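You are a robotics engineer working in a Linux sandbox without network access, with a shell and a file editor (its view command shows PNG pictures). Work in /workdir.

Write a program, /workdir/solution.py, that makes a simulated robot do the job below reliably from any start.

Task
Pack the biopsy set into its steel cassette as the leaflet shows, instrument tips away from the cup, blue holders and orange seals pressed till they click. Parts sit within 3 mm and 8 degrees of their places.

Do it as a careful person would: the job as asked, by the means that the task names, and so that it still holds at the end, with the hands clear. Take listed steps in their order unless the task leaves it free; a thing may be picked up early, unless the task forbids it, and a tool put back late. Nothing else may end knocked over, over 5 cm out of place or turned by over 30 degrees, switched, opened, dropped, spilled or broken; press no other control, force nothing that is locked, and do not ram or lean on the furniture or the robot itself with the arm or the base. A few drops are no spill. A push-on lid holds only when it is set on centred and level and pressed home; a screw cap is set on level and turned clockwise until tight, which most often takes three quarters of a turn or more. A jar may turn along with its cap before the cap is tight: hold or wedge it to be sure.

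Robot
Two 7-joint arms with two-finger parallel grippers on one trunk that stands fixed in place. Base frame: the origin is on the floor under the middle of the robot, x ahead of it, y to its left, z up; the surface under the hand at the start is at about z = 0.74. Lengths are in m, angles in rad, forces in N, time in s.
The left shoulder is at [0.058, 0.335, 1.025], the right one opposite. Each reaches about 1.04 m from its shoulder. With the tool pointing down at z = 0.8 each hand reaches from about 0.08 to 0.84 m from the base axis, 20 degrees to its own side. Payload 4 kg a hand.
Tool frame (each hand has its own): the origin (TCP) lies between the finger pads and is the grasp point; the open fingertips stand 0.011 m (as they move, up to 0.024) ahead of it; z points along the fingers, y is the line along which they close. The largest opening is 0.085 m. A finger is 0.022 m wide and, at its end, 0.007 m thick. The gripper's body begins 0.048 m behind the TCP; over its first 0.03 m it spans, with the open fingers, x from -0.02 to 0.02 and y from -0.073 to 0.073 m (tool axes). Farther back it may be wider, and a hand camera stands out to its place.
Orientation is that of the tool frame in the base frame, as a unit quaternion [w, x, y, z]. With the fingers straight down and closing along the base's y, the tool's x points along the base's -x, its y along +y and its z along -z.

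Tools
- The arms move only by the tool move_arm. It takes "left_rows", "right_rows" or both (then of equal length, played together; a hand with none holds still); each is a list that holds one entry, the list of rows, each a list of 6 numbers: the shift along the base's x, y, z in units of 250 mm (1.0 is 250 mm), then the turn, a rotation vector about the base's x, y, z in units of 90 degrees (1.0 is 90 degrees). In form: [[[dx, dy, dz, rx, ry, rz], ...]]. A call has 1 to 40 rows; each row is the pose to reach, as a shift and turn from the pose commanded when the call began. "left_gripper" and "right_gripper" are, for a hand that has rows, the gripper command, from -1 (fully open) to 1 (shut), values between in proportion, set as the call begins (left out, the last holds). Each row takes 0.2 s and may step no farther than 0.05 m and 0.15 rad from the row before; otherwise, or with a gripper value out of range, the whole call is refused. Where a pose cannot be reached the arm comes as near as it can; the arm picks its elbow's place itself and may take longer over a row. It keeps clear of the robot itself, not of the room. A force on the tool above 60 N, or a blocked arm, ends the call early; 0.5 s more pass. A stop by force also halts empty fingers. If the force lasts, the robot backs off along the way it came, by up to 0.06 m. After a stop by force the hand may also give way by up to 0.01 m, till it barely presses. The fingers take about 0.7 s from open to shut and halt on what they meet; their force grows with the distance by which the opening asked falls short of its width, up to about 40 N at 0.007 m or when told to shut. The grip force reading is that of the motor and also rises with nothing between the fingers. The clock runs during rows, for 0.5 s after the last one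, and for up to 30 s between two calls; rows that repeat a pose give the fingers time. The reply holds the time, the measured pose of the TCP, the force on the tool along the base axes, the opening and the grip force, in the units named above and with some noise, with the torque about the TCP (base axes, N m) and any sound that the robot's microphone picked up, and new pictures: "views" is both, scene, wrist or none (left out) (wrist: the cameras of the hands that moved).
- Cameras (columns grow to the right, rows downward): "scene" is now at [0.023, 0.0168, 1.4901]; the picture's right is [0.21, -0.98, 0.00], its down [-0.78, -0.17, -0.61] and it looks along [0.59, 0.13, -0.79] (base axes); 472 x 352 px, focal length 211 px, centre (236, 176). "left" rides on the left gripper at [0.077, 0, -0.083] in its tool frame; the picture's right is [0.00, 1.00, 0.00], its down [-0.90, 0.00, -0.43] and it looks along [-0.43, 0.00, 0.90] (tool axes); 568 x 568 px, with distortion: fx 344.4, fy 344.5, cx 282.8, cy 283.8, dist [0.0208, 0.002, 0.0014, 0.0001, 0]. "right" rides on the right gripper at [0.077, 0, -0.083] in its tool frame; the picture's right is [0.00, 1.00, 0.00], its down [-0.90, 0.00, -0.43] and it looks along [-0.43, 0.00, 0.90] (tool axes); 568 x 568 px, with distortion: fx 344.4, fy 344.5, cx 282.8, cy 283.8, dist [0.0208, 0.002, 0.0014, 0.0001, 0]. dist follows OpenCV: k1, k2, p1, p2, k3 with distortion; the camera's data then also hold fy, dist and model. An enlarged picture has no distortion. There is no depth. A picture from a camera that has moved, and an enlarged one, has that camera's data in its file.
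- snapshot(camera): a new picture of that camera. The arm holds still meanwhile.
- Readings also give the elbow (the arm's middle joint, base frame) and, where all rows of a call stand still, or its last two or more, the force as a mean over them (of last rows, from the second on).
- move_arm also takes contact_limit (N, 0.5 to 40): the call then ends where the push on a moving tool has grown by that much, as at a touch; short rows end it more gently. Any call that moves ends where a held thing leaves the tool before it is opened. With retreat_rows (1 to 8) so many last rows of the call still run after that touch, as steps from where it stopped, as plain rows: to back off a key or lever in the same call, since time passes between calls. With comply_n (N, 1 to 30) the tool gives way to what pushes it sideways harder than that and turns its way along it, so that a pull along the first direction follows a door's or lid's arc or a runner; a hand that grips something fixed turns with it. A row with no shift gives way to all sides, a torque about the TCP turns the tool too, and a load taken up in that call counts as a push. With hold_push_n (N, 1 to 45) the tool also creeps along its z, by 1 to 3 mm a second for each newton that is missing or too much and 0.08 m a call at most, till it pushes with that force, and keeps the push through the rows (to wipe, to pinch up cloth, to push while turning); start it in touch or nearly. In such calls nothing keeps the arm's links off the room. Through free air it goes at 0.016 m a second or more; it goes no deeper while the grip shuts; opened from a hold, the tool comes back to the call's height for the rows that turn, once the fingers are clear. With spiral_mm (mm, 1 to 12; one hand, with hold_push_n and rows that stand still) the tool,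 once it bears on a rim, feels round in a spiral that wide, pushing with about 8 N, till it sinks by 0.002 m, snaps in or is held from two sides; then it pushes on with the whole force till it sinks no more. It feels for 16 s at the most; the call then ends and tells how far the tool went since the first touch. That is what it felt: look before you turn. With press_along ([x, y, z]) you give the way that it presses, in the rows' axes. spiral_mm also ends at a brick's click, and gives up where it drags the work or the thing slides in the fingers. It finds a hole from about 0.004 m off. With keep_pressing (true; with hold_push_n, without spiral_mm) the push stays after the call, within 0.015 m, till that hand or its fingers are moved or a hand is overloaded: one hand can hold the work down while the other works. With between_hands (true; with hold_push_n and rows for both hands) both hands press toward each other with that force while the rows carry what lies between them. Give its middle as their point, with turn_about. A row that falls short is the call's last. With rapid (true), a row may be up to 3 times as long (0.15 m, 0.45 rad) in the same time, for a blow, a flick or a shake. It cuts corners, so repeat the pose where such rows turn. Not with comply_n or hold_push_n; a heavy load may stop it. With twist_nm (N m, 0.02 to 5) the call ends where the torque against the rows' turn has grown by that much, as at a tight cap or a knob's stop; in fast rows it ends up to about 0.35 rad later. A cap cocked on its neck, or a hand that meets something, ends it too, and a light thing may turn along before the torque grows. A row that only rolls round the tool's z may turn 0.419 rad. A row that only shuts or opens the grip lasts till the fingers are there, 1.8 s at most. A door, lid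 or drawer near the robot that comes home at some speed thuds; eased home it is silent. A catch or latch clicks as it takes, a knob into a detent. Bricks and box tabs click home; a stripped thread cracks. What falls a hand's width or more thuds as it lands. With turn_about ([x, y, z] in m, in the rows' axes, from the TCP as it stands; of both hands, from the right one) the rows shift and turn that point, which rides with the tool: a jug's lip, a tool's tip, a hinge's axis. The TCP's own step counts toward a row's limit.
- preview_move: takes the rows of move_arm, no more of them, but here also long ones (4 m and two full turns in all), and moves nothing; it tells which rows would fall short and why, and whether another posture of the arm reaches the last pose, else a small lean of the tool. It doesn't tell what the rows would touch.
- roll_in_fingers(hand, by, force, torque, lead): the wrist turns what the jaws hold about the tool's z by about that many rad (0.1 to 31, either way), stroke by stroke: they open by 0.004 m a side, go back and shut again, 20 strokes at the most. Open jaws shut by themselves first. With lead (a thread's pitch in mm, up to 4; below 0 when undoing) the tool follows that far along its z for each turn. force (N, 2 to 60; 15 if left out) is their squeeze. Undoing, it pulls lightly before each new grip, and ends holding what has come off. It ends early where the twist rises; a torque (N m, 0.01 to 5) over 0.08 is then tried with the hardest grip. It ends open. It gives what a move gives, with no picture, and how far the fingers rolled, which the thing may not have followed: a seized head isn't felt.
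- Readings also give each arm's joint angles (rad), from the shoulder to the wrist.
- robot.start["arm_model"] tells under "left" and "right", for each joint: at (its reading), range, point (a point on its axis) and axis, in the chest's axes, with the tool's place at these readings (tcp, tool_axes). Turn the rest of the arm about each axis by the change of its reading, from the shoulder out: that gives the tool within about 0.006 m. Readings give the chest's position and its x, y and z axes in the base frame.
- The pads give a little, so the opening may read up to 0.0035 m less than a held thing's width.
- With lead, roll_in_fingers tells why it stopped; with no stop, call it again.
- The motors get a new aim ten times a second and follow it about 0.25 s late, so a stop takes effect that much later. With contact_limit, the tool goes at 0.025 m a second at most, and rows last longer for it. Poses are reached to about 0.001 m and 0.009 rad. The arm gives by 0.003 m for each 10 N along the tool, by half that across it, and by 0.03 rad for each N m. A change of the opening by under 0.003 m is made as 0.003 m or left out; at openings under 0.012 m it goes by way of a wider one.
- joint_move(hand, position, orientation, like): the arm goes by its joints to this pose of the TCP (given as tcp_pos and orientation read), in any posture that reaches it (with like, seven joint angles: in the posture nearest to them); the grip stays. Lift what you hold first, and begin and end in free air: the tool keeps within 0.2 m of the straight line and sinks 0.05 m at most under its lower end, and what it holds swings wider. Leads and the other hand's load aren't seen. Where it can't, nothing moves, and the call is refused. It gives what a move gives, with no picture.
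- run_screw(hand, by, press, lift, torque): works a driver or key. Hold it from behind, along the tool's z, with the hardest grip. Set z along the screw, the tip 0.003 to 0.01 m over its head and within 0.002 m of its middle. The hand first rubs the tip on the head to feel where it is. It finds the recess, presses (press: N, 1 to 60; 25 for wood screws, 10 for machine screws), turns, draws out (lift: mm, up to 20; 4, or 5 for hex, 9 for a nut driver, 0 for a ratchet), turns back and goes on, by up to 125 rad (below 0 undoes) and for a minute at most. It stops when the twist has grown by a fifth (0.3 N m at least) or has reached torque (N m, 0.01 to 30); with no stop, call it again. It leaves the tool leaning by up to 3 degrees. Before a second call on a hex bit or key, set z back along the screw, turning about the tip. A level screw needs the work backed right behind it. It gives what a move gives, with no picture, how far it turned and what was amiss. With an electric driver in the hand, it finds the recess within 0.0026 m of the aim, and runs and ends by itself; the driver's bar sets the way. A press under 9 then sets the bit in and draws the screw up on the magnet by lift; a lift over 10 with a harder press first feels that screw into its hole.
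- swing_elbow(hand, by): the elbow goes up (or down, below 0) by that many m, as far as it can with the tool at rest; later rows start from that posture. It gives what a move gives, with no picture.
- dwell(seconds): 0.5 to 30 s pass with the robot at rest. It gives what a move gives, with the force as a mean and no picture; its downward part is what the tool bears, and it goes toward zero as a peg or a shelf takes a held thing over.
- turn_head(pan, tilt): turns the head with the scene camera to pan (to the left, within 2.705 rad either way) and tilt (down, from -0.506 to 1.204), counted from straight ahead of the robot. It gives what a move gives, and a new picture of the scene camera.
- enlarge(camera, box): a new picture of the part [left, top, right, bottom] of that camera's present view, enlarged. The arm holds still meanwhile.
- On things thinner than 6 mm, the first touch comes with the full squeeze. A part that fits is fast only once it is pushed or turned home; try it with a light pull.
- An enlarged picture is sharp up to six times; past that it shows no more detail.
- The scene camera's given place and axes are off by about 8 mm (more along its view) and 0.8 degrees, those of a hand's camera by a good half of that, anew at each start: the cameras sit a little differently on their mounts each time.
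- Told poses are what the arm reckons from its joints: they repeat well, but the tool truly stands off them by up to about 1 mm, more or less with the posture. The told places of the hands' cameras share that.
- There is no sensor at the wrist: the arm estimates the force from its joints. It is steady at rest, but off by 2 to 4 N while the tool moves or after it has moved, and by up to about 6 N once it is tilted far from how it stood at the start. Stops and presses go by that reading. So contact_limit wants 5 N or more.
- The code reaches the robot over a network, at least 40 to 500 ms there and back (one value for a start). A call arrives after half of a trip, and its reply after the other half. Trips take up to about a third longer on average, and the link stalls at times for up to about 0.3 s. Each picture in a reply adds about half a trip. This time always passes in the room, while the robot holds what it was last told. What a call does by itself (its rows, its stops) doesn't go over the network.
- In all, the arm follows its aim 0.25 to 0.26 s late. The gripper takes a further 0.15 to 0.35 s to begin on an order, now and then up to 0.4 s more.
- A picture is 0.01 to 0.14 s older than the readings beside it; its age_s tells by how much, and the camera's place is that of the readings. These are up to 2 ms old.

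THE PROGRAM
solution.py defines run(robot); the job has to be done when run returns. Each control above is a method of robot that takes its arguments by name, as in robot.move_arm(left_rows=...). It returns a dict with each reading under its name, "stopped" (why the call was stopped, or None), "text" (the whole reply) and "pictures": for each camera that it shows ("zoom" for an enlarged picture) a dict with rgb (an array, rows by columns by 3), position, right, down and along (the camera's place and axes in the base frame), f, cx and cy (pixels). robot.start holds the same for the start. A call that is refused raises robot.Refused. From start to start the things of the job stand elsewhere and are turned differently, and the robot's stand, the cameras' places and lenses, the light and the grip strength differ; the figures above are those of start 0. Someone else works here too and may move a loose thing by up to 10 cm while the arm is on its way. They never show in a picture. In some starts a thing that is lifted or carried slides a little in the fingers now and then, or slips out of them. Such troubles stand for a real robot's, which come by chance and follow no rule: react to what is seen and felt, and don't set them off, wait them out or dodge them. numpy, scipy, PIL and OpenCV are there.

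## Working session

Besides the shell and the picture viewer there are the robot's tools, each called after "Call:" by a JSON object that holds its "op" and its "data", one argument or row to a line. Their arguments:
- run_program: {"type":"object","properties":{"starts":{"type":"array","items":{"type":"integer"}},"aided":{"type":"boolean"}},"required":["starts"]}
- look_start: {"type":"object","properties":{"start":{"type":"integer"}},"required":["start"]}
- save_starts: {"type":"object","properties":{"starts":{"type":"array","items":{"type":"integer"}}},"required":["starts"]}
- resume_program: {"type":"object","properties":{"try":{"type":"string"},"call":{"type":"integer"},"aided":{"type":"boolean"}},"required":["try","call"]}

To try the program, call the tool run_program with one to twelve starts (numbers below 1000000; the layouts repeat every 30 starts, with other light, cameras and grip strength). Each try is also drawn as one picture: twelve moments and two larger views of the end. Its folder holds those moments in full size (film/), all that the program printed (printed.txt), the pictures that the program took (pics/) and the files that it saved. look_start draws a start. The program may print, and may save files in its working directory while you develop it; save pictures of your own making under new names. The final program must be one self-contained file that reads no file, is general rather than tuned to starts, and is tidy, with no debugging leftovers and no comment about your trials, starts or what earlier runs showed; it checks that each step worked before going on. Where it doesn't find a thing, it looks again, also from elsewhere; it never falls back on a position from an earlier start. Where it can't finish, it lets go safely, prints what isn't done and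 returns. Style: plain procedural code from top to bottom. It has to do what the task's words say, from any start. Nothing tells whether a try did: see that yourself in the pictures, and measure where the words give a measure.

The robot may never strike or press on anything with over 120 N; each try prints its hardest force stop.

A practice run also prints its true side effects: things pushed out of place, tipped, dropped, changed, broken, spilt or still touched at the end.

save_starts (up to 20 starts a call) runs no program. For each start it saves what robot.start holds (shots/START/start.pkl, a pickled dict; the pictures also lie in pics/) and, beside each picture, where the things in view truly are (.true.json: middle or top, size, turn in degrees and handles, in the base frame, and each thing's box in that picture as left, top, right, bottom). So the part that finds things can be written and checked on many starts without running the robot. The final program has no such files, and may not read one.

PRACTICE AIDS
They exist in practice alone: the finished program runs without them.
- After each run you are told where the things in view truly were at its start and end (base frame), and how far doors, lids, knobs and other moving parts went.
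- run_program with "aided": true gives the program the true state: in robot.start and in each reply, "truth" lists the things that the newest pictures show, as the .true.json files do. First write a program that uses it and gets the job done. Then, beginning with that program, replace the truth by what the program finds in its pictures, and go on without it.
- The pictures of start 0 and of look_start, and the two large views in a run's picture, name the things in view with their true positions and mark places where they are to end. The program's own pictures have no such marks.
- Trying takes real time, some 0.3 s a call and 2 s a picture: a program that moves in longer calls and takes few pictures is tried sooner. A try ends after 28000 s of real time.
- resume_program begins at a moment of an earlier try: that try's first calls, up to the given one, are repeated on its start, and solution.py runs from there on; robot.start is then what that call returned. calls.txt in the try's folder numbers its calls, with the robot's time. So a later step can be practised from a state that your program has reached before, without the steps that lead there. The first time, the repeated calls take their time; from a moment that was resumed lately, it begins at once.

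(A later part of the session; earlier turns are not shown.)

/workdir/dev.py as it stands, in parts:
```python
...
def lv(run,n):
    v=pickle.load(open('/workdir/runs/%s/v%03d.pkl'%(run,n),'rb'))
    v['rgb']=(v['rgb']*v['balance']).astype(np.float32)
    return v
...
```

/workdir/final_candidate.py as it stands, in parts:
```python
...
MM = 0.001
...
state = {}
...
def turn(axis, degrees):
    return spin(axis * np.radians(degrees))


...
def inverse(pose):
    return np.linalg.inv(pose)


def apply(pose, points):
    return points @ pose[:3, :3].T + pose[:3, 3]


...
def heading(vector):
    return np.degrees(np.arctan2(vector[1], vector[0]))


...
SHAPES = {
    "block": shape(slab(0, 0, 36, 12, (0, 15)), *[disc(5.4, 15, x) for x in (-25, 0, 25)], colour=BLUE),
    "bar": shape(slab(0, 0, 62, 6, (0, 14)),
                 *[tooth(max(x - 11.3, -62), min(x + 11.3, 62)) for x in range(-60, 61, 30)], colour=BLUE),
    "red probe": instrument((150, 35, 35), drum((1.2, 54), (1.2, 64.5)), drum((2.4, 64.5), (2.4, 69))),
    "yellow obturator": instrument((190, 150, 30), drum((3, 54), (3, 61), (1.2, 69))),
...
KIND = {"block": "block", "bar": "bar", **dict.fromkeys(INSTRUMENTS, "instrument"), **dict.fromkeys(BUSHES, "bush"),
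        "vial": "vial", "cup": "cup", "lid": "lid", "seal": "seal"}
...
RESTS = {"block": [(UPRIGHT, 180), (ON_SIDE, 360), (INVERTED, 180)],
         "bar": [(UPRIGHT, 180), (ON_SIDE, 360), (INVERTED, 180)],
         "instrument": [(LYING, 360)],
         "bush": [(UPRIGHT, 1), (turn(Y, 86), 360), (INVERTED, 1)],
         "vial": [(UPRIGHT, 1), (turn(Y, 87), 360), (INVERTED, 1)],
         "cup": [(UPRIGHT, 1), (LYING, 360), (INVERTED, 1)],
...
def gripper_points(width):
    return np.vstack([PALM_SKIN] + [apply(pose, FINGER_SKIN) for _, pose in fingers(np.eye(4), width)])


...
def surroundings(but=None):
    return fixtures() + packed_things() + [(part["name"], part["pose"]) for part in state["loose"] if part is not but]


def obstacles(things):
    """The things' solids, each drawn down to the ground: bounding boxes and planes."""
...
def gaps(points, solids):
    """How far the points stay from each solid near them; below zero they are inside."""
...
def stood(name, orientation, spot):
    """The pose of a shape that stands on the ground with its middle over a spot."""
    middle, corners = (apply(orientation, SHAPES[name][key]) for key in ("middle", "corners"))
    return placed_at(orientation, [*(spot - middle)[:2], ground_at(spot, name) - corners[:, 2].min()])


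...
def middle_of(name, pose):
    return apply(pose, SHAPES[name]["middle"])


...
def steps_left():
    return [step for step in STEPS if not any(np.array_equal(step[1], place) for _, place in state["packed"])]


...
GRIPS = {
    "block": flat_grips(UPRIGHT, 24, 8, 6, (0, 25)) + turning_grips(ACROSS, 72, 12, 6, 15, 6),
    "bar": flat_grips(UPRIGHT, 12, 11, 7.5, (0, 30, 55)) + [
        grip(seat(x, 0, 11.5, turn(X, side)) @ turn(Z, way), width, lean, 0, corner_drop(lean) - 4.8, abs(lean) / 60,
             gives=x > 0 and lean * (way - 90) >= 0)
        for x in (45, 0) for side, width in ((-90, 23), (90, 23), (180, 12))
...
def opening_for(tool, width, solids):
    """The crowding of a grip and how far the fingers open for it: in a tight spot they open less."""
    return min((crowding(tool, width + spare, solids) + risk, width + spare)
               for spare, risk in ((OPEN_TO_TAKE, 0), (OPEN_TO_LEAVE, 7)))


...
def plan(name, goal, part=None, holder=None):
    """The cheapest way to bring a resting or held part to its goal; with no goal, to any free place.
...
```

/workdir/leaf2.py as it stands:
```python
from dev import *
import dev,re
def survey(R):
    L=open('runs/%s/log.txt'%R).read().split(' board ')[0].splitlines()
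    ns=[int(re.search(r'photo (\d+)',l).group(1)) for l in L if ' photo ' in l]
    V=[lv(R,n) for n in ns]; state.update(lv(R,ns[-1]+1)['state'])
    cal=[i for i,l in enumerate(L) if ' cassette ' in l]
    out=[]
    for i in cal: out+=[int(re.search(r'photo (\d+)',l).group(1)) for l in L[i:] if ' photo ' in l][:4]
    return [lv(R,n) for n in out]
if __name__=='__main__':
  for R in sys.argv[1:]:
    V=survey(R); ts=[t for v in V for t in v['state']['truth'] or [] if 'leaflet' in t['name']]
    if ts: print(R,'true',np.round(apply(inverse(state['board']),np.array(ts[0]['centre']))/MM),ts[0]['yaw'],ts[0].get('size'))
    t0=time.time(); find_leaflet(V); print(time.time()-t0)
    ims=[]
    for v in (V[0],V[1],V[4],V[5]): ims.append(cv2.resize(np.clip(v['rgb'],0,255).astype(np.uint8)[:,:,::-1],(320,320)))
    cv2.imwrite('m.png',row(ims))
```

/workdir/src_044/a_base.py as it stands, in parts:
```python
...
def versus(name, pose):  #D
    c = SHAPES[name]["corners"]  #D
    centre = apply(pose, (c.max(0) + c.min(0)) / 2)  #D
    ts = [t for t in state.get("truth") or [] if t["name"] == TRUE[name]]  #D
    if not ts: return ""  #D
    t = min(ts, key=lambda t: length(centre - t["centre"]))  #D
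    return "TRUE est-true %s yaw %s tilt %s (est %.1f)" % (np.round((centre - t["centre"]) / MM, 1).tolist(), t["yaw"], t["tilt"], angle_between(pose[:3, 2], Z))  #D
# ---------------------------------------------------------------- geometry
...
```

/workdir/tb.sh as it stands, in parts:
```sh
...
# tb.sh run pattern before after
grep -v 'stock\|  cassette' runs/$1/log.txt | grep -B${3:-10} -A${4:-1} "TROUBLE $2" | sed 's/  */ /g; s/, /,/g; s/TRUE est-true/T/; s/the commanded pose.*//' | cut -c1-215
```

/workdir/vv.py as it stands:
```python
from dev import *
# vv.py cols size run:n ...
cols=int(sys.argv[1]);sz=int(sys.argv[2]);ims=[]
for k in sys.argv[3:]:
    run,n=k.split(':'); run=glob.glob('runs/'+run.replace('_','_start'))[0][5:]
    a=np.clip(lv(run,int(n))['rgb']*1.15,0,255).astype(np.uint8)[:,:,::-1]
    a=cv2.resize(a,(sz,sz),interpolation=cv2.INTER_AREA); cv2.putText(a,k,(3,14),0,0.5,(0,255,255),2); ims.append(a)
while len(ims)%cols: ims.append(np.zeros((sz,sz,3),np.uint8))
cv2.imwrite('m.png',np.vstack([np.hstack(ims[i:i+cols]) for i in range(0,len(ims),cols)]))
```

```bash
cd /workdir && sed -n '486,493p;505,516p;528,536p;550,560p;573,584p;621,629p' runs/044_start228/log.txt | sed 's/  */ /g; s/, /,/g; s/TRUE est-true/T/; s/the commanded pose.*//' | cut -c1-230; python3 vv.py 3 500 044_228:86 044_228:87 044_228:88
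```

```text
 956.2 141 r [744.5,-173.8,809.5] [2.0,-16.1,14.2] err [1.3,-0.0,-0.4] F [-0.2,0.1,0.8] w 0.0209 0.2 stops so far: 1
 957.8 141 r [743.2,-174.0,809.4] [1.8,-15.6,14.2] err [0.7,-0.2,-0.7] F [-1.4,-1.3,0.3] w 0.0209 0.0 stops so far: 1
 960.6 141 r [743.2,-173.8,787.9] [1.8,-15.6,14.1] err [0.7,0.0,-0.7] F [-0.2,0.6,0.7] w 0.0209 0.0 stops so far: 1
 962.2 141 r [743.4,-173.8,788.4] [1.8,-15.7,14.1] err [0.9,0.0,-0.2] F [-0.2,0.6,0.7] w 0.0119 31.9 stops so far: 1
 964.1 141 r [743.0,-173.7,818.9] [1.8,-15.7,14.2] err [0.5,0.1,0.3] F [0.6,-0.7,-0.5] w 0.0119 31.6 stops so far: 1
 967.3 141 r [709.6,-35.6,847.4] [-0.2,-15.9,0.1] err [0.0,0.3,28.5] F [-0.7,-1.5,-0.1] w 0.0 25.1 stops so far: 1 stopped in row 11 (right hand): the held thing left the tool; 
 967.3 141 LOST white bush
 967.3 141 TROUBLE white bush it slipped out of the fingers
 986.1 147 r [721.4,-57.7,837.3] [-0.0,-7.9,0.9] err [-0.1,-0.2,-0.4] F [-1.0,-0.9,1.1] w 0.0205 0.1 stops so far: 1
 987.8 147 photo 88 right
 987.8 147 last look white bush 0.76 0.82 [0.1,-0.3,-0.0] [-0.0,0.0,0.1] T [0.9,0.2,0.8] yaw 69.0 tilt 0 (est 0.0)
 990.2 147 r [721.1,-58.0,814.3] [0.0,-7.9,1.0] err [-0.5,-0.2,-0.3] F [-0.4,0.4,-0.7] w 0.0205 0.1 stops so far: 1
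 991.8 147 r [722.2,-58.0,814.8] [-0.1,-7.9,0.5] err [0.3,-0.3,-0.1] F [0.2,0.7,0.1] w 0.0205 0.0 stops so far: 1
 993.4 147 r [722.2,-57.9,814.9] [-0.1,-7.9,0.5] err [0.7,-0.4,0.1] F [0.1,0.8,0.1] w 0.0205 0.1 stops so far: 1
 995.1 147 r [721.3,-57.2,814.6] [0.0,-7.9,1.0] err [0.1,0.3,-0.0] F [-0.5,0.9,-0.5] w 0.0205 0.0 stops so far: 1
 998.0 147 r [720.9,-57.7,792.6] [0.0,-7.9,1.0] err [-0.3,-0.2,-0.1] F [0.2,0.5,0.1] w 0.0205 0.0 stops so far: 1
1004.0 147 r [721.0,-60.2,793.1] [-0.1,-7.9,0.6] err [-0.2,-2.7,0.4] F [-1.7,-2.0,2.0] w 0.0151 32.1 stops so far: 1
1005.6 147 r [720.8,-57.6,792.3] [0.1,-7.9,0.9] err [-0.4,-0.1,-0.4] F [0.0,0.3,-0.1] w 0.0205 0.1 stops so far: 1
1007.8 147 r [720.5,-58.0,837.4] [0.1,-7.9,0.9] err [-0.3,-0.4,0.1] F [-1.3,0.0,-0.7] w 0.0205 0.1 stops so far: 1
1007.8 147 TROUBLE white bush the fingers missed it
1026.6 155 r [721.8,-58.1,837.0] [-0.2,-8.1,-0.0] err [0.3,-0.3,-0.6] F [-0.9,0.7,-0.2] w 0.0205 0.0 stops so far: 1
1028.4 155 photo 91 right
1028.4 155 last look white bush 0.75 0.81 [0.2,-0.3,-0.0] [-0.0,0.0,0.0] T [1.0,0.9,0.7] yaw 68.0 tilt 0 (est 0.1)
1030.9 155 r [721.6,-57.9,814.0] [-0.2,-7.8,-0.0] err [-0.1,0.2,-0.6] F [0.0,-0.8,1.3] w 0.0205 0.1 stops so far: 1
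1033.7 155 r [721.7,-57.8,793.1] [-0.1,-7.8,-0.0] err [-0.0,0.3,-0.1] F [-2.3,0.2,1.0] w 0.0205 0.0 stops so far: 1
1039.7 155 r [721.6,-59.7,793.3] [-0.2,-7.8,0.1] err [-0.1,-1.6,0.1] F [-0.6,-2.8,0.1] w 0.0148 32.0 stops so far: 1
1041.8 155 r [721.4,-57.8,793.0] [-0.2,-7.8,0.1] err [-0.3,0.3,-0.2] F [-1.0,-0.4,0.0] w 0.0205 0.1 stops so far: 1
1044.0 155 r [721.6,-57.5,837.6] [-0.3,-7.8,-0.0] err [0.2,0.3,-0.4] F [-0.8,-0.7,0.3] w 0.0205 0.0 stops so far: 1
1044.0 155 TROUBLE white bush the fingers missed it
1069.9 162 photo 94 right
1069.9 162 last look white bush 0.74 0.64 [-0.4,-0.1,-0.1] [0.0,-0.0,0.0] T [0.1,0.8,0.7] yaw 68.0 tilt 0 (est 0.1)
1072.3 162 r [720.3,-58.0,814.0] [-12.4,-0.2,179.5] err [-0.5,0.2,-0.5] F [-0.5,0.2,0.6] w 0.0209 0.1 stops so far: 1
1073.9 162 r [720.4,-58.0,814.3] [-12.4,-0.2,179.5] err [-0.6,0.3,-0.6] F [-0.5,0.1,0.6] w 0.0209 0.0 stops so far: 1
1075.7 162 r [721.4,-57.7,815.3] [-13.3,0.7,179.4] err [0.1,0.6,0.3] F [-0.7,-0.7,-1.1] w 0.0209 0.0 stops so far: 1
1077.3 162 r [720.5,-58.6,814.6] [-12.4,-0.2,179.5] err [-0.4,0.0,0.0] F [1.6,0.1,-1.3] w 0.0209 0.1 stops so far: 1
1080.1 162 r [721.1,-58.2,792.5] [-12.4,-0.2,179.5] err [0.2,0.4,0.0] F [-1.4,-0.5,1.1] w 0.0209 0.1 stops so far: 1
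1086.2 162 r [721.1,-59.9,793.0] [12.4,-0.4,-179.3] err [0.2,-1.3,0.5] F [-1.7,-2.2,-0.7] w 0.0148 31.7 stops so far: 1
1087.9 162 r [720.9,-57.8,792.6] [12.6,-0.2,-179.3] err [0.0,0.8,0.1] F [0.0,-0.5,-0.3] w 0.0216 0.1 stops so far: 1
1090.2 162 r [720.7,-57.3,837.7] [12.6,-0.2,-179.3] err [-0.2,0.5,0.1] F [0.4,0.5,0.1] w 0.0216 0.1 stops so far: 1
1090.2 162 TROUBLE white bush the fingers missed it
1114.0 169 r [721.1,-58.8,837.5] [0.1,-7.9,0.9] err [-0.3,-0.8,-0.1] F [0.4,-0.4,0.3] w 0.0209 0.1 stops so far: 1
1115.7 169 photo 97 right
1115.7 169 last look white bush 0.77 0.74 [0.5,0.0,-0.0] [0.0,0.1,-0.0] T [0.2,0.0,0.7] yaw 68.0 tilt 0 (est 0.1)
1118.1 169 r [722.1,-58.7,814.1] [0.2,-7.9,1.0] err [0.2,-0.7,-0.5] F [0.0,0.8,-0.5] w 0.0209 0.1 stops so far: 1
1119.6 169 r [722.2,-58.6,814.5] [0.1,-7.9,0.5] err [0.4,-1.0,-0.4] F [-0.8,0.5,0.6] w 0.0209 0.1 stops so far: 1
1121.3 169 r [721.9,-57.6,814.5] [0.1,-7.9,0.5] err [0.3,-0.4,-0.5] F [-0.2,-0.1,0.3] w 0.0209 0.1 stops so far: 1
1122.9 169 r [721.9,-57.5,814.6] [0.1,-7.9,0.5] err [0.3,-0.1,-0.4] F [-0.2,-0.1,0.4] w 0.0209 0.0 stops so far: 1
1125.7 169 r [721.2,-58.3,792.7] [0.1,-7.9,0.5] err [-0.4,-0.9,-0.3] F [-0.6,-0.5,0.7] w 0.0209 0.1 stops so far: 1
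1131.7 169 r [721.2,-59.7,793.2] [-0.1,-7.9,0.5] err [-0.4,-2.3,0.2] F [-2.4,-3.0,1.1] w 0.0151 31.8 stops so far: 1
1133.3 169 r [721.0,-57.3,793.1] [-0.1,-8.0,0.7] err [-0.6,0.1,0.1] F [-2.3,-0.7,0.1] w 0.0216 0.0 stops so far: 1
1135.5 169 r [721.1,-57.7,838.8] [-0.1,-8.0,0.7] err [0.1,-0.4,0.7] F [-0.5,0.1,-0.6] w 0.0216 0.0 stops so far: 1
1135.5 169 TROUBLE white bush the fingers missed it
1206.7 184 r [721.7,-57.7,836.6] [0.1,-7.9,-0.2] err [0.0,0.2,-1.0] F [-0.7,0.3,-0.1] w 0.0205 0.1 stops so far: 1
1208.3 184 photo 103 right
1208.3 184 last look white bush 0.75 0.79 [0.3,0.1,-0.0] [0.0,0.1,0.0] T [0.3,0.2,0.7] yaw 68.0 tilt 0 (est 0.1)
1210.7 184 r [721.7,-57.9,813.8] [0.2,-8.0,-0.1] err [-0.3,-0.1,-0.8] F [-1.0,-0.3,0.4] w 0.0205 0.1 stops so far: 1
1213.6 184 r [721.7,-58.1,792.8] [0.2,-8.0,-0.1] err [-0.3,-0.3,-0.5] F [-1.5,0.4,1.0] w 0.0205 0.2 stops so far: 1
1219.7 184 r [722.0,-59.5,793.3] [-0.1,-7.9,-0.0] err [-0.0,-1.7,-0.0] F [-1.3,-1.6,0.0] w 0.0151 31.7 stops so far: 1
1221.9 184 r [721.7,-57.5,792.5] [-0.1,-7.9,-0.0] err [-0.3,0.3,-0.8] F [-0.8,0.1,-0.5] w 0.0205 0.0 stops so far: 1
1224.1 184 r [722.0,-57.3,837.1] [-0.1,-8.0,-0.0] err [0.3,0.2,-0.4] F [-0.5,0.7,-1.3] w 0.0205 0.1 stops so far: 1
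1224.1 184 TROUBLE white bush the fingers missed it
```

View /workdir/m.png

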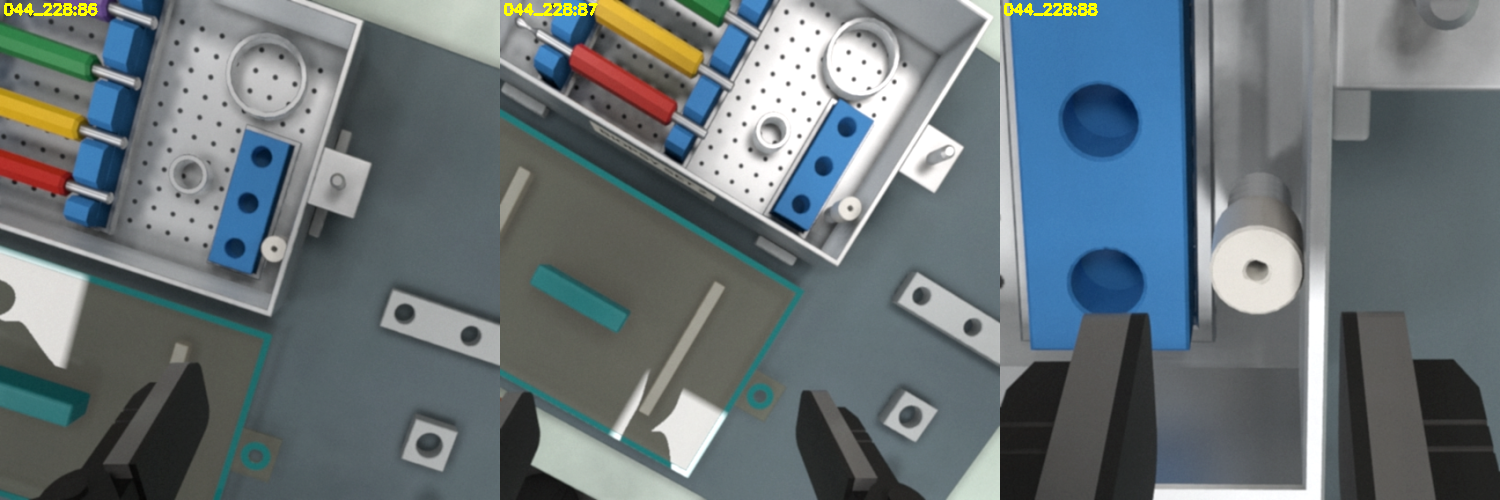

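```bash
cd /workdir && head -50 mc.py; ls -t *.py | head -30; for f in pl4.py pl5.py; do echo "== $f"; cat $f; done
```

```text
from leaf2 import *
import dev,os,copy
RUNS=['015_start0','014_start1','017_start2','015_start3','017_start4','017_start5','014_start6','018_start7','018_start8','018_start9']
def stock(R):
    f='/tmp/stk_%s.pkl'%R
    if not os.path.exists(f):
        V=survey(R); find_leaflet(V); state['loose']=[settle(V,p) for p in state['loose']]; pickle.dump(state,open(f,'wb'))
    state.update(pickle.load(open(f,'rb'))); state['doubts']=[]
if __name__=='__main__':
  rng=np.random.default_rng(int(sys.argv[1])); N=int(sys.argv[2]); tot=0; fails=0; slow=0
  dev.note=lambda *w:None
  for R in RUNS[int(sys.argv[1])%2::2]:
    stock(R)
    for name,st,depth in STEPS:
        ps=[p for p in state['loose'] if p['name']==name]
        if ps:
            part=ps[0]; p0=part['pose']; solids=obstacles(surroundings(but=part))
            for k in range(N+1):
                if k:
                    for _ in range(60):
                        a=rng.uniform(0,7); r=rng.uniform(0.04,0.1); o=placed_at(p0,0)
                        pose=stood(name,o,middle_of(name,p0)+[r*np.cos(a),r*np.sin(a),0])
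                        pts=apply(pose,SHAPES[name]['edges'][:,0]); g=[ground_at(p) for p in pts[::5]]
                        pts[:,2]=max(g)+4.5*MM
                        if np.ptp(g)==0 and gaps(pts,solids).min()>4*MM and apply(inverse(state['board']),pts)[:,0].min()>-0.21 and abs(g[0]-state['board'][2,3]-0.012)>1e-4: break
                    else: continue
                    part['pose']=pose
                t0=time.time(); tot+=1
                try: plan(name,state['cassette']@st,part)
                except Trouble as e:
                    fails+=1
                    near=sorted((round(float(length(middle_of(p['name'],p['pose'])-middle_of(name,part['pose'])))/MM),p['name']) for p in state['loose'] if p is not part)[:2]
                    print('FAIL',R[-1],name,k,brief(inverse(state['board'])@part['pose']),near,flush=True)
                slow=max(slow,time.time()-t0)
            forget(part)
        state['packed'].append((name,st))
  print(tot,fails,'slowest',slow)
solution.py
final_candidate.py
ex4.py
cu10.py
regcmp.py
cu9.py
cu8.py
cu7.py
cq.py
h4.py
h3.py
h2.py
h1.py
d3.py
d2.py
e.py
d1.py
fl1.py
mkresume.py
pl5.py
ax4.py
ov3.py
pl4.py
sl4.py
sl3.py
ov2.py
sl2.py
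sl1.py
ax3.py
audit.py
== pl4.py
from dev import *
import dev
def why(name,pose,g,spare,part):
    ch=GRIPS[KIND[name]][g]
    for s in symmetries(name):
        tool=pose@s@ch['pose']
        if tool[2,2]>-0.85: continue
        pts=apply(tool,gripper_points(ch['width']+spare))
        print('   g',g,np.round(np.degrees(rotvec(tool@DOWN))),[(t[0],round(float(gaps(pts,obstacles([t])).min()/MM),1)) for t in surroundings(but=part) if gaps(pts,obstacles([t])).min()<3*MM])
v=lv('029_start137',34); state.update(v['state']); plan('bar',None,None,'left')
v=lv('029_start137',33); state.update(v['state']); state['doubts']=[]
part=state['loose'][0]; print(part['name']); st=plan('bar',state['cassette']@STEPS[1][1],part); why('bar',part['pose'],58,OPEN_TO_TAKE,part)
for R,name in (('029_start133','purple gauge'),('029_start138','green tamper')):
    n=len(glob.glob('runs/%s/v*.pkl'%R)); v=lv(R,n); state.update(v['state'])
    part=[p for p in state['loose'] if p['name']==name][0]; print(brief(inverse(state['cassette'])@part['pose']))
    for spare in (OPEN_TO_TAKE,OPEN_TO_LEAVE,OPEN_TO_LEAVE/2): why(name,part['pose'],17,spare,part)
== pl5.py
from dev import *
import dev,time
print(len(FINGER_SKIN),len(PALM_SKIN))
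for R,n,name in (('030_start154',93,'red probe'),):
    v=lv(R,n); state.update(v['state']); state['doubts']=[]
    part=[p for p in state['loose'] if p['name']==name][0]; print(brief(inverse(state['cassette'])@part['pose']))
    goal=state['cassette']@[s for s in STEPS if s[0]==name][0][1]
    t=time.time(); st=plan(name,goal,part); print(time.time()-t)
    for a,h,g,p in st[:1]:
        ch=GRIPS['instrument'][g]; print(opening_for(p@ch['pose'],ch['width'],obstacles(surroundings(but=part))))
```

```bash
cd /workdir && cat src/t_drop.py; cat dev.py | head -30; cat mkresume.py
```

```text
# ---------------------------------------------------------------- dev harness: drops parts on purpose

def get_ready():
    """Calibrates both hand cameras on the cassette and takes stock of the table."""
    state["aim"] = {hand: tool_pose(hand) for hand in HANDS}
    state["mount"] = {hand: inverse(tool_pose(hand)) @ told_camera(state["lens"][hand]) for hand in HANDS}
    state["skew"] = {hand: np.eye(4) for hand in HANDS}
    state["balance"] = {hand: np.ones(3, np.float32) for hand in HANDS}
    state["cassette"] = find_cassette("left")
    views = []
    for hand in HANDS:
        state["board"] = state["cassette"] @ shift(-0.08, 0, -FLOOR_HEIGHT)
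        state["leaflet"] = state["board"] @ shift(0.185) @ LEAFLET_SLANT @ np.diag([1, 1.3, 1, 1])
        park(other(hand))
        calibrate(hand)
        state["board"] = state["cassette"] @ shift(-0.08, 0, -FLOOR_HEIGHT)
        views += look_round(hand)
    state["board"] = refine(views, "board", state["board"], (2, 2, 0.3, 0.01, 0.01, 1), screens=screens())[0]
    note("board", brief(state["board"]))  #D
    find_leaflet(views[::4])
    remember([part for view in views for name in KIND for part in detect(view, name)])
    note("stock", "; ".join("%s %.2f %s" % (p["name"], p["quality"], np.round(middle_of(p["name"], p["pose"]) / MM).astype(int).tolist()) for p in state["loose"]))  #D


def stand_down(hand):
    """Sets down what a hand still holds and takes the hand out of the way."""
    if hand in state["held"]:
        try:
            stops = plan(state["held"][hand]["name"], None, holder=hand)
            if len(stops) != 1:
                raise Trouble("no free place in reach")
            set_down(hand, stops[0][3])
        except Trouble:
            advance(hand, tool_pose(hand)[:3, 3] * [1, 1, 0] + TABLE_HEIGHT * Z)
            let_go(hand, -Z)
    park(hand)


real_travel = travel
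def travel(hand, target, width=None):
    todo = state.get("inject")
    if todo is not None and hand in state["held"] and len(state["held"]) == 1:
        state["inject"] = None
        if todo == "slide":
            d = shift(z=-state["rng"].uniform(3, 10) * MM)
            state["held"][hand]["pose"] = d @ state["held"][hand]["pose"]
            note("INJECT slide", brief(d))
            return real_travel(hand, target, width)
        way = safe_way(hand, target, 0)
        k = min(todo, len(way) - 1)
        move(hand, *way[:k + 1])
        note("INJECT drop", k, len(way), brief(held_pose(hand)))
        held = state["held"].pop(hand)
        move(hand, *(way[k + 1:k + 4] or way[-1:]), width=held["width"] + 0.012)
        state["held"][hand] = held
        move(hand, width=0)
    return real_travel(hand, target, width)


def run(robot):
    state.update(robot=robot, reply=robot.start, lens=robot.start["pictures"], clicks=0,
                 held={}, loose=[], packed=[], refuted=[], doubts=[])
    rng = state["rng"] = np.random.default_rng(int(robot.start["pictures"]["left"]["rgb"].sum()))
    get_ready()
    reviews, failed = 0, []
    while steps_left():
        if steps_left()[0][0] == "lid" and reviews < 1:
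            note("STEP review"); review_packed(); reviews += 1
        name, seat_in_cassette = steps_left()[0]
        note("STEP", name)
        u = rng.uniform() + (len(state["packed"]) < 2)
        state["inject"], state["troubles"] = (int(rng.integers(0, 14)) if u < P_DROP else "slide" if u < P_DROP + P_SLIDE else None), 4
        try:
            pack(name, seat_in_cassette)
        except Trouble as trouble:
            note("FAILED", trouble); failed.append(name)
            for hand in HANDS:
                stand_down(hand)
            if name in ("block", "bar", "lid") or len(failed) > 2: break
        state["packed"].append((name, seat_in_cassette))
    for hand in HANDS:
        stand_down(hand)
    print("failed:", failed)
P_DROP, P_SLIDE = 0.35, 0.1
import glob, pickle, sys, numpy as np
np.set_printoptions(precision=2,suppress=True,linewidth=170)
src="".join(open(f).read() for f in sorted(glob.glob('/workdir/src/[a-s]_*.py')))
open('/tmp/lib_all.py','w').write(src)
exec(compile(src,'/tmp/lib_all.py','exec'))
def note(*w): print(*[str(x)[:260] for x in w])
def lv(run,n):
    v=pickle.load(open('/workdir/runs/%s/v%03d.pkl'%(run,n),'rb'))
    v['rgb']=(v['rgb']*v['balance']).astype(np.float32)
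    return v
def gridrect(v,plane,half,pixel,step=10,gain=1.3):
    im=np.clip(rectify(v,v['rgb'].astype(np.float32),plane,half,pixel)*gain,0,255).astype(np.uint8)[:,:,::-1].copy()
    h,w=im.shape[:2]
    for k in range(-300,300):
        u=int(round(w//2+k*MM/pixel)); t=int(round(h//2+k*MM/pixel))
        if 0<=u<w:
            cv2.line(im,(u,0),(u,10 if k%5==0 else 4),(0,0,255),1)
            if k%step==0: cv2.putText(im,str(k),(u+2,22),0,0.4,(0,0,255),1); im[::4,u]=(0,0,255)
        if 0<=t<h:
            cv2.line(im,(0,t),(10 if k%5==0 else 4,t),(0,0,255),1)
            if k%step==0: cv2.putText(im,str(k),(12,t-2),0,0.4,(0,0,255),1); im[t,::4]=(0,0,255)
    return im
def stack(ims,out='m.png'):
    w=max(i.shape[1] for i in ims)
    cv2.imwrite(out,np.vstack([np.pad(i,((0,4),(0,w-i.shape[1]),(0,0))) for i in ims]))
def row(ims):
    h=max(i.shape[0] for i in ims)
    return np.hstack([np.pad(i,((0,h-i.shape[0]),(0,4),(0,0))) for i in ims])
import sys,pickle,base64
# mkresume.py run_dir n [steps]: dev harness that takes its knowledge from view n of an earlier try
st=pickle.load(open('runs/%s/v%03d.pkl'%(sys.argv[1],int(sys.argv[2])),'rb'))['state']
st={k:st[k] for k in ('mount','skew','balance','cassette','board','leaflet','loose','held','packed','refuted','doubts')}
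steps=int(sys.argv[3]) if len(sys.argv)>3 else 99
open('src/t_resume.py','w').write(open('src/z_run.py').read()+'''

def get_ready():
    import base64
    state.update(pickle.loads(base64.b64decode(%r)))
    state["aim"] = {hand: tool_pose(hand) for hand in HANDS}
    state["lens"] = {hand: state["robot"].snapshot(camera=hand)["pictures"][hand] for hand in HANDS}
    del STEPS[len(state["packed"]) + %d:]
'''%(base64.b64encode(pickle.dumps(st)),steps))
```

```bash
cd /workdir && cat > mc2.py <<'EOF'
# planner coverage for parts dropped on the cassette's floor: mc2.py tag N names
import sys,re,os
os.environ['OMP_NUM_THREADS']='1'; os.environ['OPENBLAS_NUM_THREADS']='1'
import dev
from dev import *
from multiprocessing import Pool
dev.note=lambda *w:None
def view_for(R,name):
    last=None; on=False
    for l in open('runs/%s/log.txt'%R):
        if 'STEP '+name in l: on=True
        m=re.search(r'photo (\d+)',l)
        if m and on: return int(m.group(1))
def job(a):
    R,name,seed=a
    state.clear(); state.update(lv(R,view_for(R,name))['state']); state['doubts']=[]; state['held']={}
    rng=np.random.default_rng(seed)
    part=[p for p in state['loose'] if p['name']==name][0]
    things=[t for t in surroundings(but=part) if t[0] not in ('table','board')]
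    solids=obstacles(things)
    k=rng.choice(3,p=[.3,.65,.05]) if KIND[name]!='instrument' else 0
    rest=RESTS[KIND[name]][k][0]
    goal=state['cassette']@[s for s in steps_left() if s[0]==name][0][1]
    for _ in range(2000):
        spot=apply(state['cassette'],np.array([rng.uniform(-.07,.07),rng.uniform(-.115,-0.01),0]))
        pose=stood(name,turn(Z,rng.uniform(0,360))@rest,spot)
        pts=apply(pose,SHAPES[name]['edges'][:,0]); pts=pts[pts[:,2]>state['cassette'][2,3]+1.5*MM]
        if gaps(pts,solids).min()>0.1*MM: break
    else: return a,None
    part['pose']=pose
    t0=time.time(); st=plan(name,goal,part); t=time.time()-t0
    loc=np.round(apply(inverse(state['cassette']),middle_of(name,pose))[:2]/MM).astype(int).tolist()
    desc='rest%d %s yaw %.0f t%.0f '%(k,loc,heading(pose[:3,2]) if k==1 else 0,t)
    if not st: return a,desc+'NOPLAN'
    _,hand,g,p=st[0]; ch=GRIPS[KIND[name]][g]; sol=obstacles(surroundings(but=part))
    closed=gaps(apply(p@ch['pose'],gripper_points(ch['width'])),sol).min()/MM
    c,w=opening_for(p@ch['pose'],ch['width'],sol)
    op=gaps(apply(p@ch['pose'],gripper_points(w)),sol).min()/MM
    return a,desc+'%s g%d stops %d open %.0f gap %.1f closed %.1f %s'%(hand,g,len(st),(w-ch['width'])/MM,op,closed,'STRADDLE' if closed<-1.2 else 'TIGHT' if op<0.3 else 'OK')
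tag,N=sys.argv[1],int(sys.argv[2])
RUNS=['044_start198','044_start192','044_start194','044_start190']
jobs=[(R,name,1000*i+s) for i,R in enumerate(RUNS) for name in sys.argv[3].split(',') for s in range(N)]
with Pool(2) as P, open('/tmp/mc_%s.txt'%tag,'w') as f:
    for a,r in P.imap(job,jobs): print(*a,r,file=f,flush=True)
EOF
time python3 mc2.py A 12 "white bush,pink bush,vial" ; awk '{print $NF}' /tmp/mc_A.txt | sort | uniq -c; grep -v 'OK$' /tmp/mc_A.txt | cut -c10-
```

```text
     51 NOPLAN
     57 OK
     14 STRADDLE
     22 TIGHT
198 white bush 0 rest1 [24, -47] yaw -138 t1 NOPLAN
198 white bush 1 rest1 [-54, -50] yaw -80 t1 NOPLAN
198 white bush 4 rest1 [15, -41] yaw -21 t1 left g20 stops 6 open 4 gap -0.9 closed 0.5 TIGHT
198 white bush 5 rest1 [-25, -31] yaw -177 t1 NOPLAN
198 white bush 6 rest1 [-44, -63] yaw -87 t1 right g17 stops 4 open 8 gap -1.0 closed -1.3 STRADDLE
198 white bush 7 rest1 [-28, -23] yaw 2 t1 left g27 stops 6 open 4 gap -0.8 closed -0.5 TIGHT
198 white bush 8 rest1 [31, -24] yaw 19 t1 NOPLAN
198 white bush 9 rest1 [-2, -108] yaw 2 t1 NOPLAN
198 white bush 10 rest2 [-41, -28] yaw 0 t1 right g22 stops 6 open 8 gap -0.9 closed -1.6 STRADDLE
198 pink bush 0 rest1 [24, -47] yaw -138 t1 NOPLAN
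198 pink bush 1 rest1 [-54, -50] yaw -80 t1 NOPLAN
198 pink bush 4 rest1 [15, -41] yaw -21 t1 left g20 stops 6 open 4 gap -0.8 closed 0.5 TIGHT
198 pink bush 5 rest1 [-25, -31] yaw -177 t1 NOPLAN
198 pink bush 6 rest1 [-44, -63] yaw -87 t1 NOPLAN
198 pink bush 7 rest1 [-28, -23] yaw 2 t1 left g27 stops 6 open 4 gap -0.2 closed -0.3 TIGHT
198 pink bush 8 rest1 [31, -24] yaw 19 t1 NOPLAN
198 pink bush 9 rest1 [-2, -108] yaw 2 t1 NOPLAN
198 pink bush 10 rest2 [-41, -28] yaw 0 t1 right g22 stops 6 open 4 gap -0.7 closed -1.4 STRADDLE
198 vial 0 rest1 [24, -47] yaw -138 t1 left g25 stops 4 open 4 gap -0.5 closed -1.3 STRADDLE
198 vial 1 rest1 [-54, -50] yaw -80 t1 NOPLAN
198 vial 4 rest1 [15, -41] yaw -21 t1 NOPLAN
198 vial 5 rest1 [-25, -31] yaw -177 t1 left g25 stops 4 open 8 gap 1.1 closed -1.4 STRADDLE
198 vial 6 rest1 [-44, -63] yaw -87 t1 NOPLAN
198 vial 7 rest1 [-57, -58] yaw -177 t1 NOPLAN
198 vial 8 rest1 [31, -24] yaw 19 t1 NOPLAN
198 vial 9 rest1 [37, -44] yaw -72 t1 NOPLAN
198 vial 10 rest2 [-41, -28] yaw 0 t1 right g22 stops 4 open 4 gap -1.1 closed -0.3 TIGHT
192 white bush 1000 rest1 [-41, -49] yaw -125 t1 right g25 stops 6 open 4 gap -0.7 closed 0.4 TIGHT
192 white bush 1001 rest1 [-41, -28] yaw 83 t1 left g17 stops 4 open 4 gap -0.4 closed -1.8 STRADDLE
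192 white bush 1002 rest1 [-53, -27] yaw 145 t1 NOPLAN
192 white bush 1006 rest1 [51, -34] yaw 30 t1 NOPLAN
192 white bush 1010 rest0 [49, -37] yaw 0 t1 right g13 stops 2 open 8 gap 0.3 closed 2.7 TIGHT
192 pink bush 1000 rest1 [-41, -49] yaw -125 t1 right g25 stops 6 open 4 gap -0.8 closed 0.5 TIGHT
192 pink bush 1001 rest1 [-41, -28] yaw 83 t1 right g19 stops 6 open 8 gap -1.2 closed -1.5 STRADDLE
192 pink bush 1002 rest1 [-53, -27] yaw 145 t1 NOPLAN
192 pink bush 1006 rest1 [51, -34] yaw 30 t1 NOPLAN
192 pink bush 1009 rest0 [3, -107] yaw 0 t1 right g24 stops 2 open 8 gap 0.2 closed 1.1 TIGHT
192 pink bush 1010 rest0 [49, -37] yaw 0 t1 right g13 stops 2 open 8 gap 0.3 closed 2.7 TIGHT
192 vial 1000 rest1 [-41, -49] yaw -125 t1 NOPLAN
192 vial 1001 rest1 [-41, -28] yaw 83 t1 right g19 stops 4 open 4 gap -1.0 closed -0.4 TIGHT
192 vial 1002 rest1 [-53, -27] yaw 145 t1 NOPLAN
192 vial 1006 rest1 [51, -34] yaw 30 t1 NOPLAN
194 white bush 2001 rest1 [-48, -40] yaw 78 t1 NOPLAN
194 white bush 2004 rest1 [-47, -51] yaw -60 t1 NOPLAN
194 white bush 2005 rest1 [-43, -32] yaw -22 t1 NOPLAN
194 white bush 2006 rest1 [-50, -43] yaw -148 t1 left g2 stops 6 open 8 gap -0.8 closed -1.2 TIGHT
194 white bush 2007 rest1 [-56, -44] yaw 81 t1 NOPLAN
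194 white bush 2010 rest0 [48, -105] yaw 0 t1 left g16 stops 4 open 4 gap 0.2 closed 2.2 TIGHT
194 white bush 2011 rest1 [-43, -54] yaw 32 t1 left g17 stops 4 open 4 gap -0.5 closed -0.1 TIGHT
194 pink bush 2001 rest1 [-48, -40] yaw 78 t1 NOPLAN
194 pink bush 2004 rest1 [-47, -51] yaw -60 t1 NOPLAN
194 pink bush 2005 rest1 [-43, -32] yaw -22 t1 NOPLAN
194 pink bush 2006 rest1 [-50, -43] yaw -148 t1 left g2 stops 4 open 8 gap -0.9 closed -1.2 TIGHT
194 pink bush 2007 rest1 [-56, -44] yaw 81 t1 NOPLAN
194 pink bush 2010 rest0 [48, -105] yaw 0 t1 left g16 stops 2 open 4 gap 0.2 closed 2.2 TIGHT
194 pink bush 2011 rest1 [-43, -54] yaw 32 t1 left g17 stops 4 open 4 gap -0.6 closed -0.1 TIGHT
194 vial 2001 rest1 [-48, -40] yaw 78 t1 NOPLAN
194 vial 2002 rest1 [10, -58] yaw -115 t1 left g21 stops 4 open 4 gap 0.2 closed 1.2 TIGHT
194 vial 2004 rest1 [-47, -51] yaw -60 t1 NOPLAN
194 vial 2005 rest1 [-43, -59] yaw -34 t1 NOPLAN
194 vial 2006 rest1 [-50, -43] yaw -148 t1 right g3 stops 4 open 4 gap -0.3 closed -0.1 TIGHT
194 vial 2007 rest1 [39, -44] yaw -147 t1 left g19 stops 4 open 8 gap -0.8 closed -0.9 TIGHT
194 vial 2008 rest1 [26, -26] yaw 5 t1 left g27 stops 4 open 8 gap -0.2 closed -1.0 TIGHT
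194 vial 2010 rest0 [48, -105] yaw 0 t1 right g15 stops 2 open 8 gap -1.2 closed -1.4 STRADDLE
194 vial 2011 rest1 [57, -24] yaw 76 t1 NOPLAN
190 white bush 3000 rest1 [-28, -28] yaw 18 t1 right g27 stops 6 open 8 gap -0.4 closed -1.5 STRADDLE
190 white bush 3001 rest1 [-61, -43] yaw 168 t1 right g3 stops 6 open 8 gap -1.2 closed -1.5 STRADDLE
190 white bush 3004 rest1 [-48, -62] yaw -131 t1 NOPLAN
190 white bush 3007 rest1 [-54, -46] yaw 109 t1 NOPLAN
190 white bush 3008 rest1 [-61, -37] yaw -172 t1 NOPLAN
190 white bush 3009 rest1 [-31, -35] yaw 12 t1 NOPLAN
190 white bush 3011 rest1 [21, -45] yaw 70 t1 NOPLAN
190 pink bush 3000 rest1 [-28, -28] yaw 18 t1 right g27 stops 6 open 8 gap -0.4 closed -1.6 STRADDLE
190 pink bush 3001 rest1 [-61, -43] yaw 168 t1 right g3 stops 6 open 4 gap -1.2 closed -1.4 STRADDLE
190 pink bush 3004 rest1 [-48, -62] yaw -131 t1 NOPLAN
190 pink bush 3007 rest1 [-54, -46] yaw 109 t1 NOPLAN
190 pink bush 3008 rest1 [-61, -37] yaw -172 t1 NOPLAN
190 pink bush 3009 rest1 [-31, -35] yaw 12 t1 NOPLAN
190 pink bush 3011 rest1 [21, -45] yaw 70 t1 NOPLAN
190 vial 3000 rest1 [-28, -28] yaw 18 t1 NOPLAN
190 vial 3001 rest1 [-61, -43] yaw 168 t1 right g3 stops 4 open 8 gap -0.9 closed -1.4 STRADDLE
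190 vial 3004 rest1 [-41, -49] yaw -36 t1 NOPLAN
190 vial 3007 rest1 [-3, -27] yaw 110 t1 NOPLAN
190 vial 3008 rest1 [-61, -37] yaw -172 t1 NOPLAN
190 vial 3009 rest1 [-30, -24] yaw 60 t1 NOPLAN
190 vial 3010 rest0 [-62, -29] yaw 0 t1 right g13 stops 2 open 8 gap 0.4 closed -1.5 STRADDLE
190 vial 3011 rest1 [21, -45] yaw 70 t1 right g19 stops 4 open 8 gap -1.0 closed -0.2 TIGHT
real	1m2.364s
user	2m1.119s
sys	0m0.154s
```

```bash
cd /workdir && cat > slips.py <<'EOF'
import glob,re,os,ast,collections
import numpy as np
n=0; rows=[]
for R in sorted(glob.glob('runs/0[2-4]*')):
    f=R+'/log.txt'
    if not os.path.exists(f): continue
    L=open(f).read().splitlines()
    if any('INJECT' in l for l in L) or not any('STEP vial' in l or 'LOST' in l for l in L): continue
    n+=1
    cas=[ast.literal_eval(re.search(r'cassette (\[.*?\])',l).group(1)) for l in L if re.search(r' cassette \[',l)]
    if not cas: continue
    for i,l in enumerate(L):
        if 'LOST' in l:
            name=l.split('LOST ')[1]
            nxt=[m for m in L[i:i+400] if ' settled ' in m][:1]
            p=np.array(ast.literal_eval(re.search(r'(\[.*?\])',nxt[0]).group(1)))-cas[-1] if nxt else None
            tool=np.array(ast.literal_eval(re.search(r'(\[.*?\])',L[i-1]).group(1)))-cas[-1]
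            t=float(l.split()[0])
            # time since grip
            j=i-1
            while j>0 and 'last look' not in L[j]: j-=1
            g=[float(m.split()[0]) for m in L[j:i] if re.search(r' w [\d.]+ (2[5-9]|[34]\d)\.',m)]
            inside=p is not None and abs(p[0])<73 and abs(p[1])<118
            rows.append((name,inside)); print(os.path.basename(R),name,'dt %.1f'%(t-g[0] if g else -1),np.round(tool).astype(int).tolist(),None if p is None else np.round(p).astype(int).tolist(),'IN' if inside else '',nxt[0].split('tilt')[-1] if nxt else '')
print(n,len(rows),sum(r[1] for r in rows))
EOF
python3 slips.py
```

```text
Traceback (most recent call last):
  File "/workdir/slips.py", line 17, in <module>
    tool=np.array(ast.literal_eval(re.search(r'(\[.*?\])',L[i-1]).group(1)))-cas[-1]
                                   ^^^^^^^^^^^^^^^^^^^^^^^^^^^^^^^^^^^^
AttributeError: 'NoneType' object has no attribute 'group'
```

```bash
cd /workdir && sed -i "s/re.search(r'(\\\\\[.\*?\\\\\])',L\[i-1\]).group(1)/re.search(r'(\\\\[.*?\\\\])',[m for m in L[:i] if ' err ' in m][-1]).group(1)/" slips.py && grep -n "tool=" slips.py && python3 slips.py
```

```text
17:            tool=np.array(ast.literal_eval(re.search(r'(\[.*?\])',[m for m in L[:i] if ' err ' in m][-1]).group(1)))-cas[-1]
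020_start33 black bush dt 2.7 [21, -294, 103] [22, -318, -7]   90 (est 86.0)
020_start64 block dt 4.9 [-30, -86, 50] [30, -254, -4]   0 (est 0.0)
022_start15 yellow obturator dt 1.6 [-162, 267, 62] [-154, 276, 20]   17 (est 93.2)
022_start17 seal dt 4.8 [27, -186, 77] [72, -206, 5]   90 (est 90.0)
022_start63 cup dt 4.3 [35, -75, 81] [54, -85, 21] IN  18 (est 96.3)
023_start41 green tamper dt 3.0 [-151, 158, 88] [-158, 172, 13]   45 (est 90.0)
024_start11 bar dt 3.2 [-83, 231, 92] [-86, 302, -6]   167 (est 8.0)
024_start41 yellow obturator dt 1.4 [-161, 269, 64] [-155, 274, 13]   15 (est 90.0)
024_start41 seal dt 4.0 [-6, -191, 92] [-32, -243, -4]   0 (est 0.0)
024_start74 bar dt 3.3 [-15, 246, 78] [-41, 258, 2]   90 (est 90.0)
026_start106 bar dt 3.3 [-65, 161, 90] [9, 200, 2]   90 (est 90.0)
026_start106 cup dt 4.6 [-38, -192, 95] [-62, -239, 4]   0 (est 0.9)
026_start107 purple gauge dt 1.4 [-161, 234, 64] [-155, 238, 13]   15 (est 90.0)
026_start108 green tamper dt 1.7 [-158, 160, 61] [-155, 171, 13]   15 (est 90.0)
026_start95 cup dt 2.9 [-149, -354, 95] [-152, -395, -12]   0 (est 0.0)
026_start97 bar dt 4.6 [-160, 93, 109] [-108, 93, 29]   89 (est 89.3)
026_start99 white bush dt 1.5 [-58, -226, 67] [-55, -226, -4]   0 (est 0.0)
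028_start126 yellow obturator dt 3.6 [-132, 225, 73] [-147, 251, 24]   598.9    93 settled [468.7, 150.9, 776.5] [-1.4, 87.5, 1.7] 
028_start126 lid dt 1.4 [-169, 0, 61] [-163, 0, 4]  1135.2   125 settled [452.1, -100.4, 755.9] [0.0, -0.0, 90.2] 
033_start168 purple gauge dt 3.7 [-141, 221, 87] [-153, 240, 14]   75 (est 89.8)
033_start168 yellow obturator dt 4.4 [-101, 175, 74] [-111, 204, 25]   133 (est 100.0)
033_start169 bar dt 1.5 [57, 270, 56] [103, 276, 1]   89 (est 89.1)
033_start169 bar dt 8.9 [-92, -12, 107] [-133, 63, 30]   180 (est 179.4)
033_start169 seal dt 3.6 [-181, -196, 77] [-189, -254, 5]   90 (est 90.0)
033_start181 bar dt 10.5 [-23, 263, 80] [-83, 181, 9]   108 (est 107.8)
033_start181 red probe dt 3.5 [-146, 182, 73] [-156, 204, 12]   45 (est 90.0)
033_start184 bar dt 6.6 [-152, 7, 142] [-192, -42, 25]   92 (est 91.9)
033_start184 cup dt 6.5 [33, -73, 82] [114, -39, 54]   114 (est 93.7)
043_start186 yellow obturator dt 3.6 [-131, 221, 88] [-149, 269, 21]   117 (est 90.8)
043_start305 bar dt 5.1 [-257, 74, 151] [-211, 43, 26]   0 (est 179.2)
043_start305 yellow obturator dt 1.8 [-161, 267, 62] [-154, 273, 13]   15 (est 90.0)
043_start362 purple gauge dt 1.2 [-162, 233, 62] [-156, 239, 12]   45 (est 90.0)
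043_start362 seal dt 2.7 [-160, -324, 56] [-261, -344, -3]   88 (est 90.0)
044_start193 black bush dt 3.8 [-34, -131, 97] [-30, -189, 1]   90 (est 86.0)
044_start193 black bush dt 3.3 [-2, -224, 57] [20, -187, 4]   90 (est 96.2)
044_start193 lid dt 5.0 [-131, -1, 75] [-163, -2, 4]   0 (est 0.0)
044_start195 lid dt 3.9 [-168, 0, 62] [-164, 1, 4]   0 (est 0.0)
044_start228 bar dt 3.7 [-49, 284, 64] [-5, 274, 2]   90 (est 90.0)
044_start228 white bush dt 5.1 [-56, -86, 95] [-40, -108, 0] IN  0 (est 0.0)
100 39 2
```

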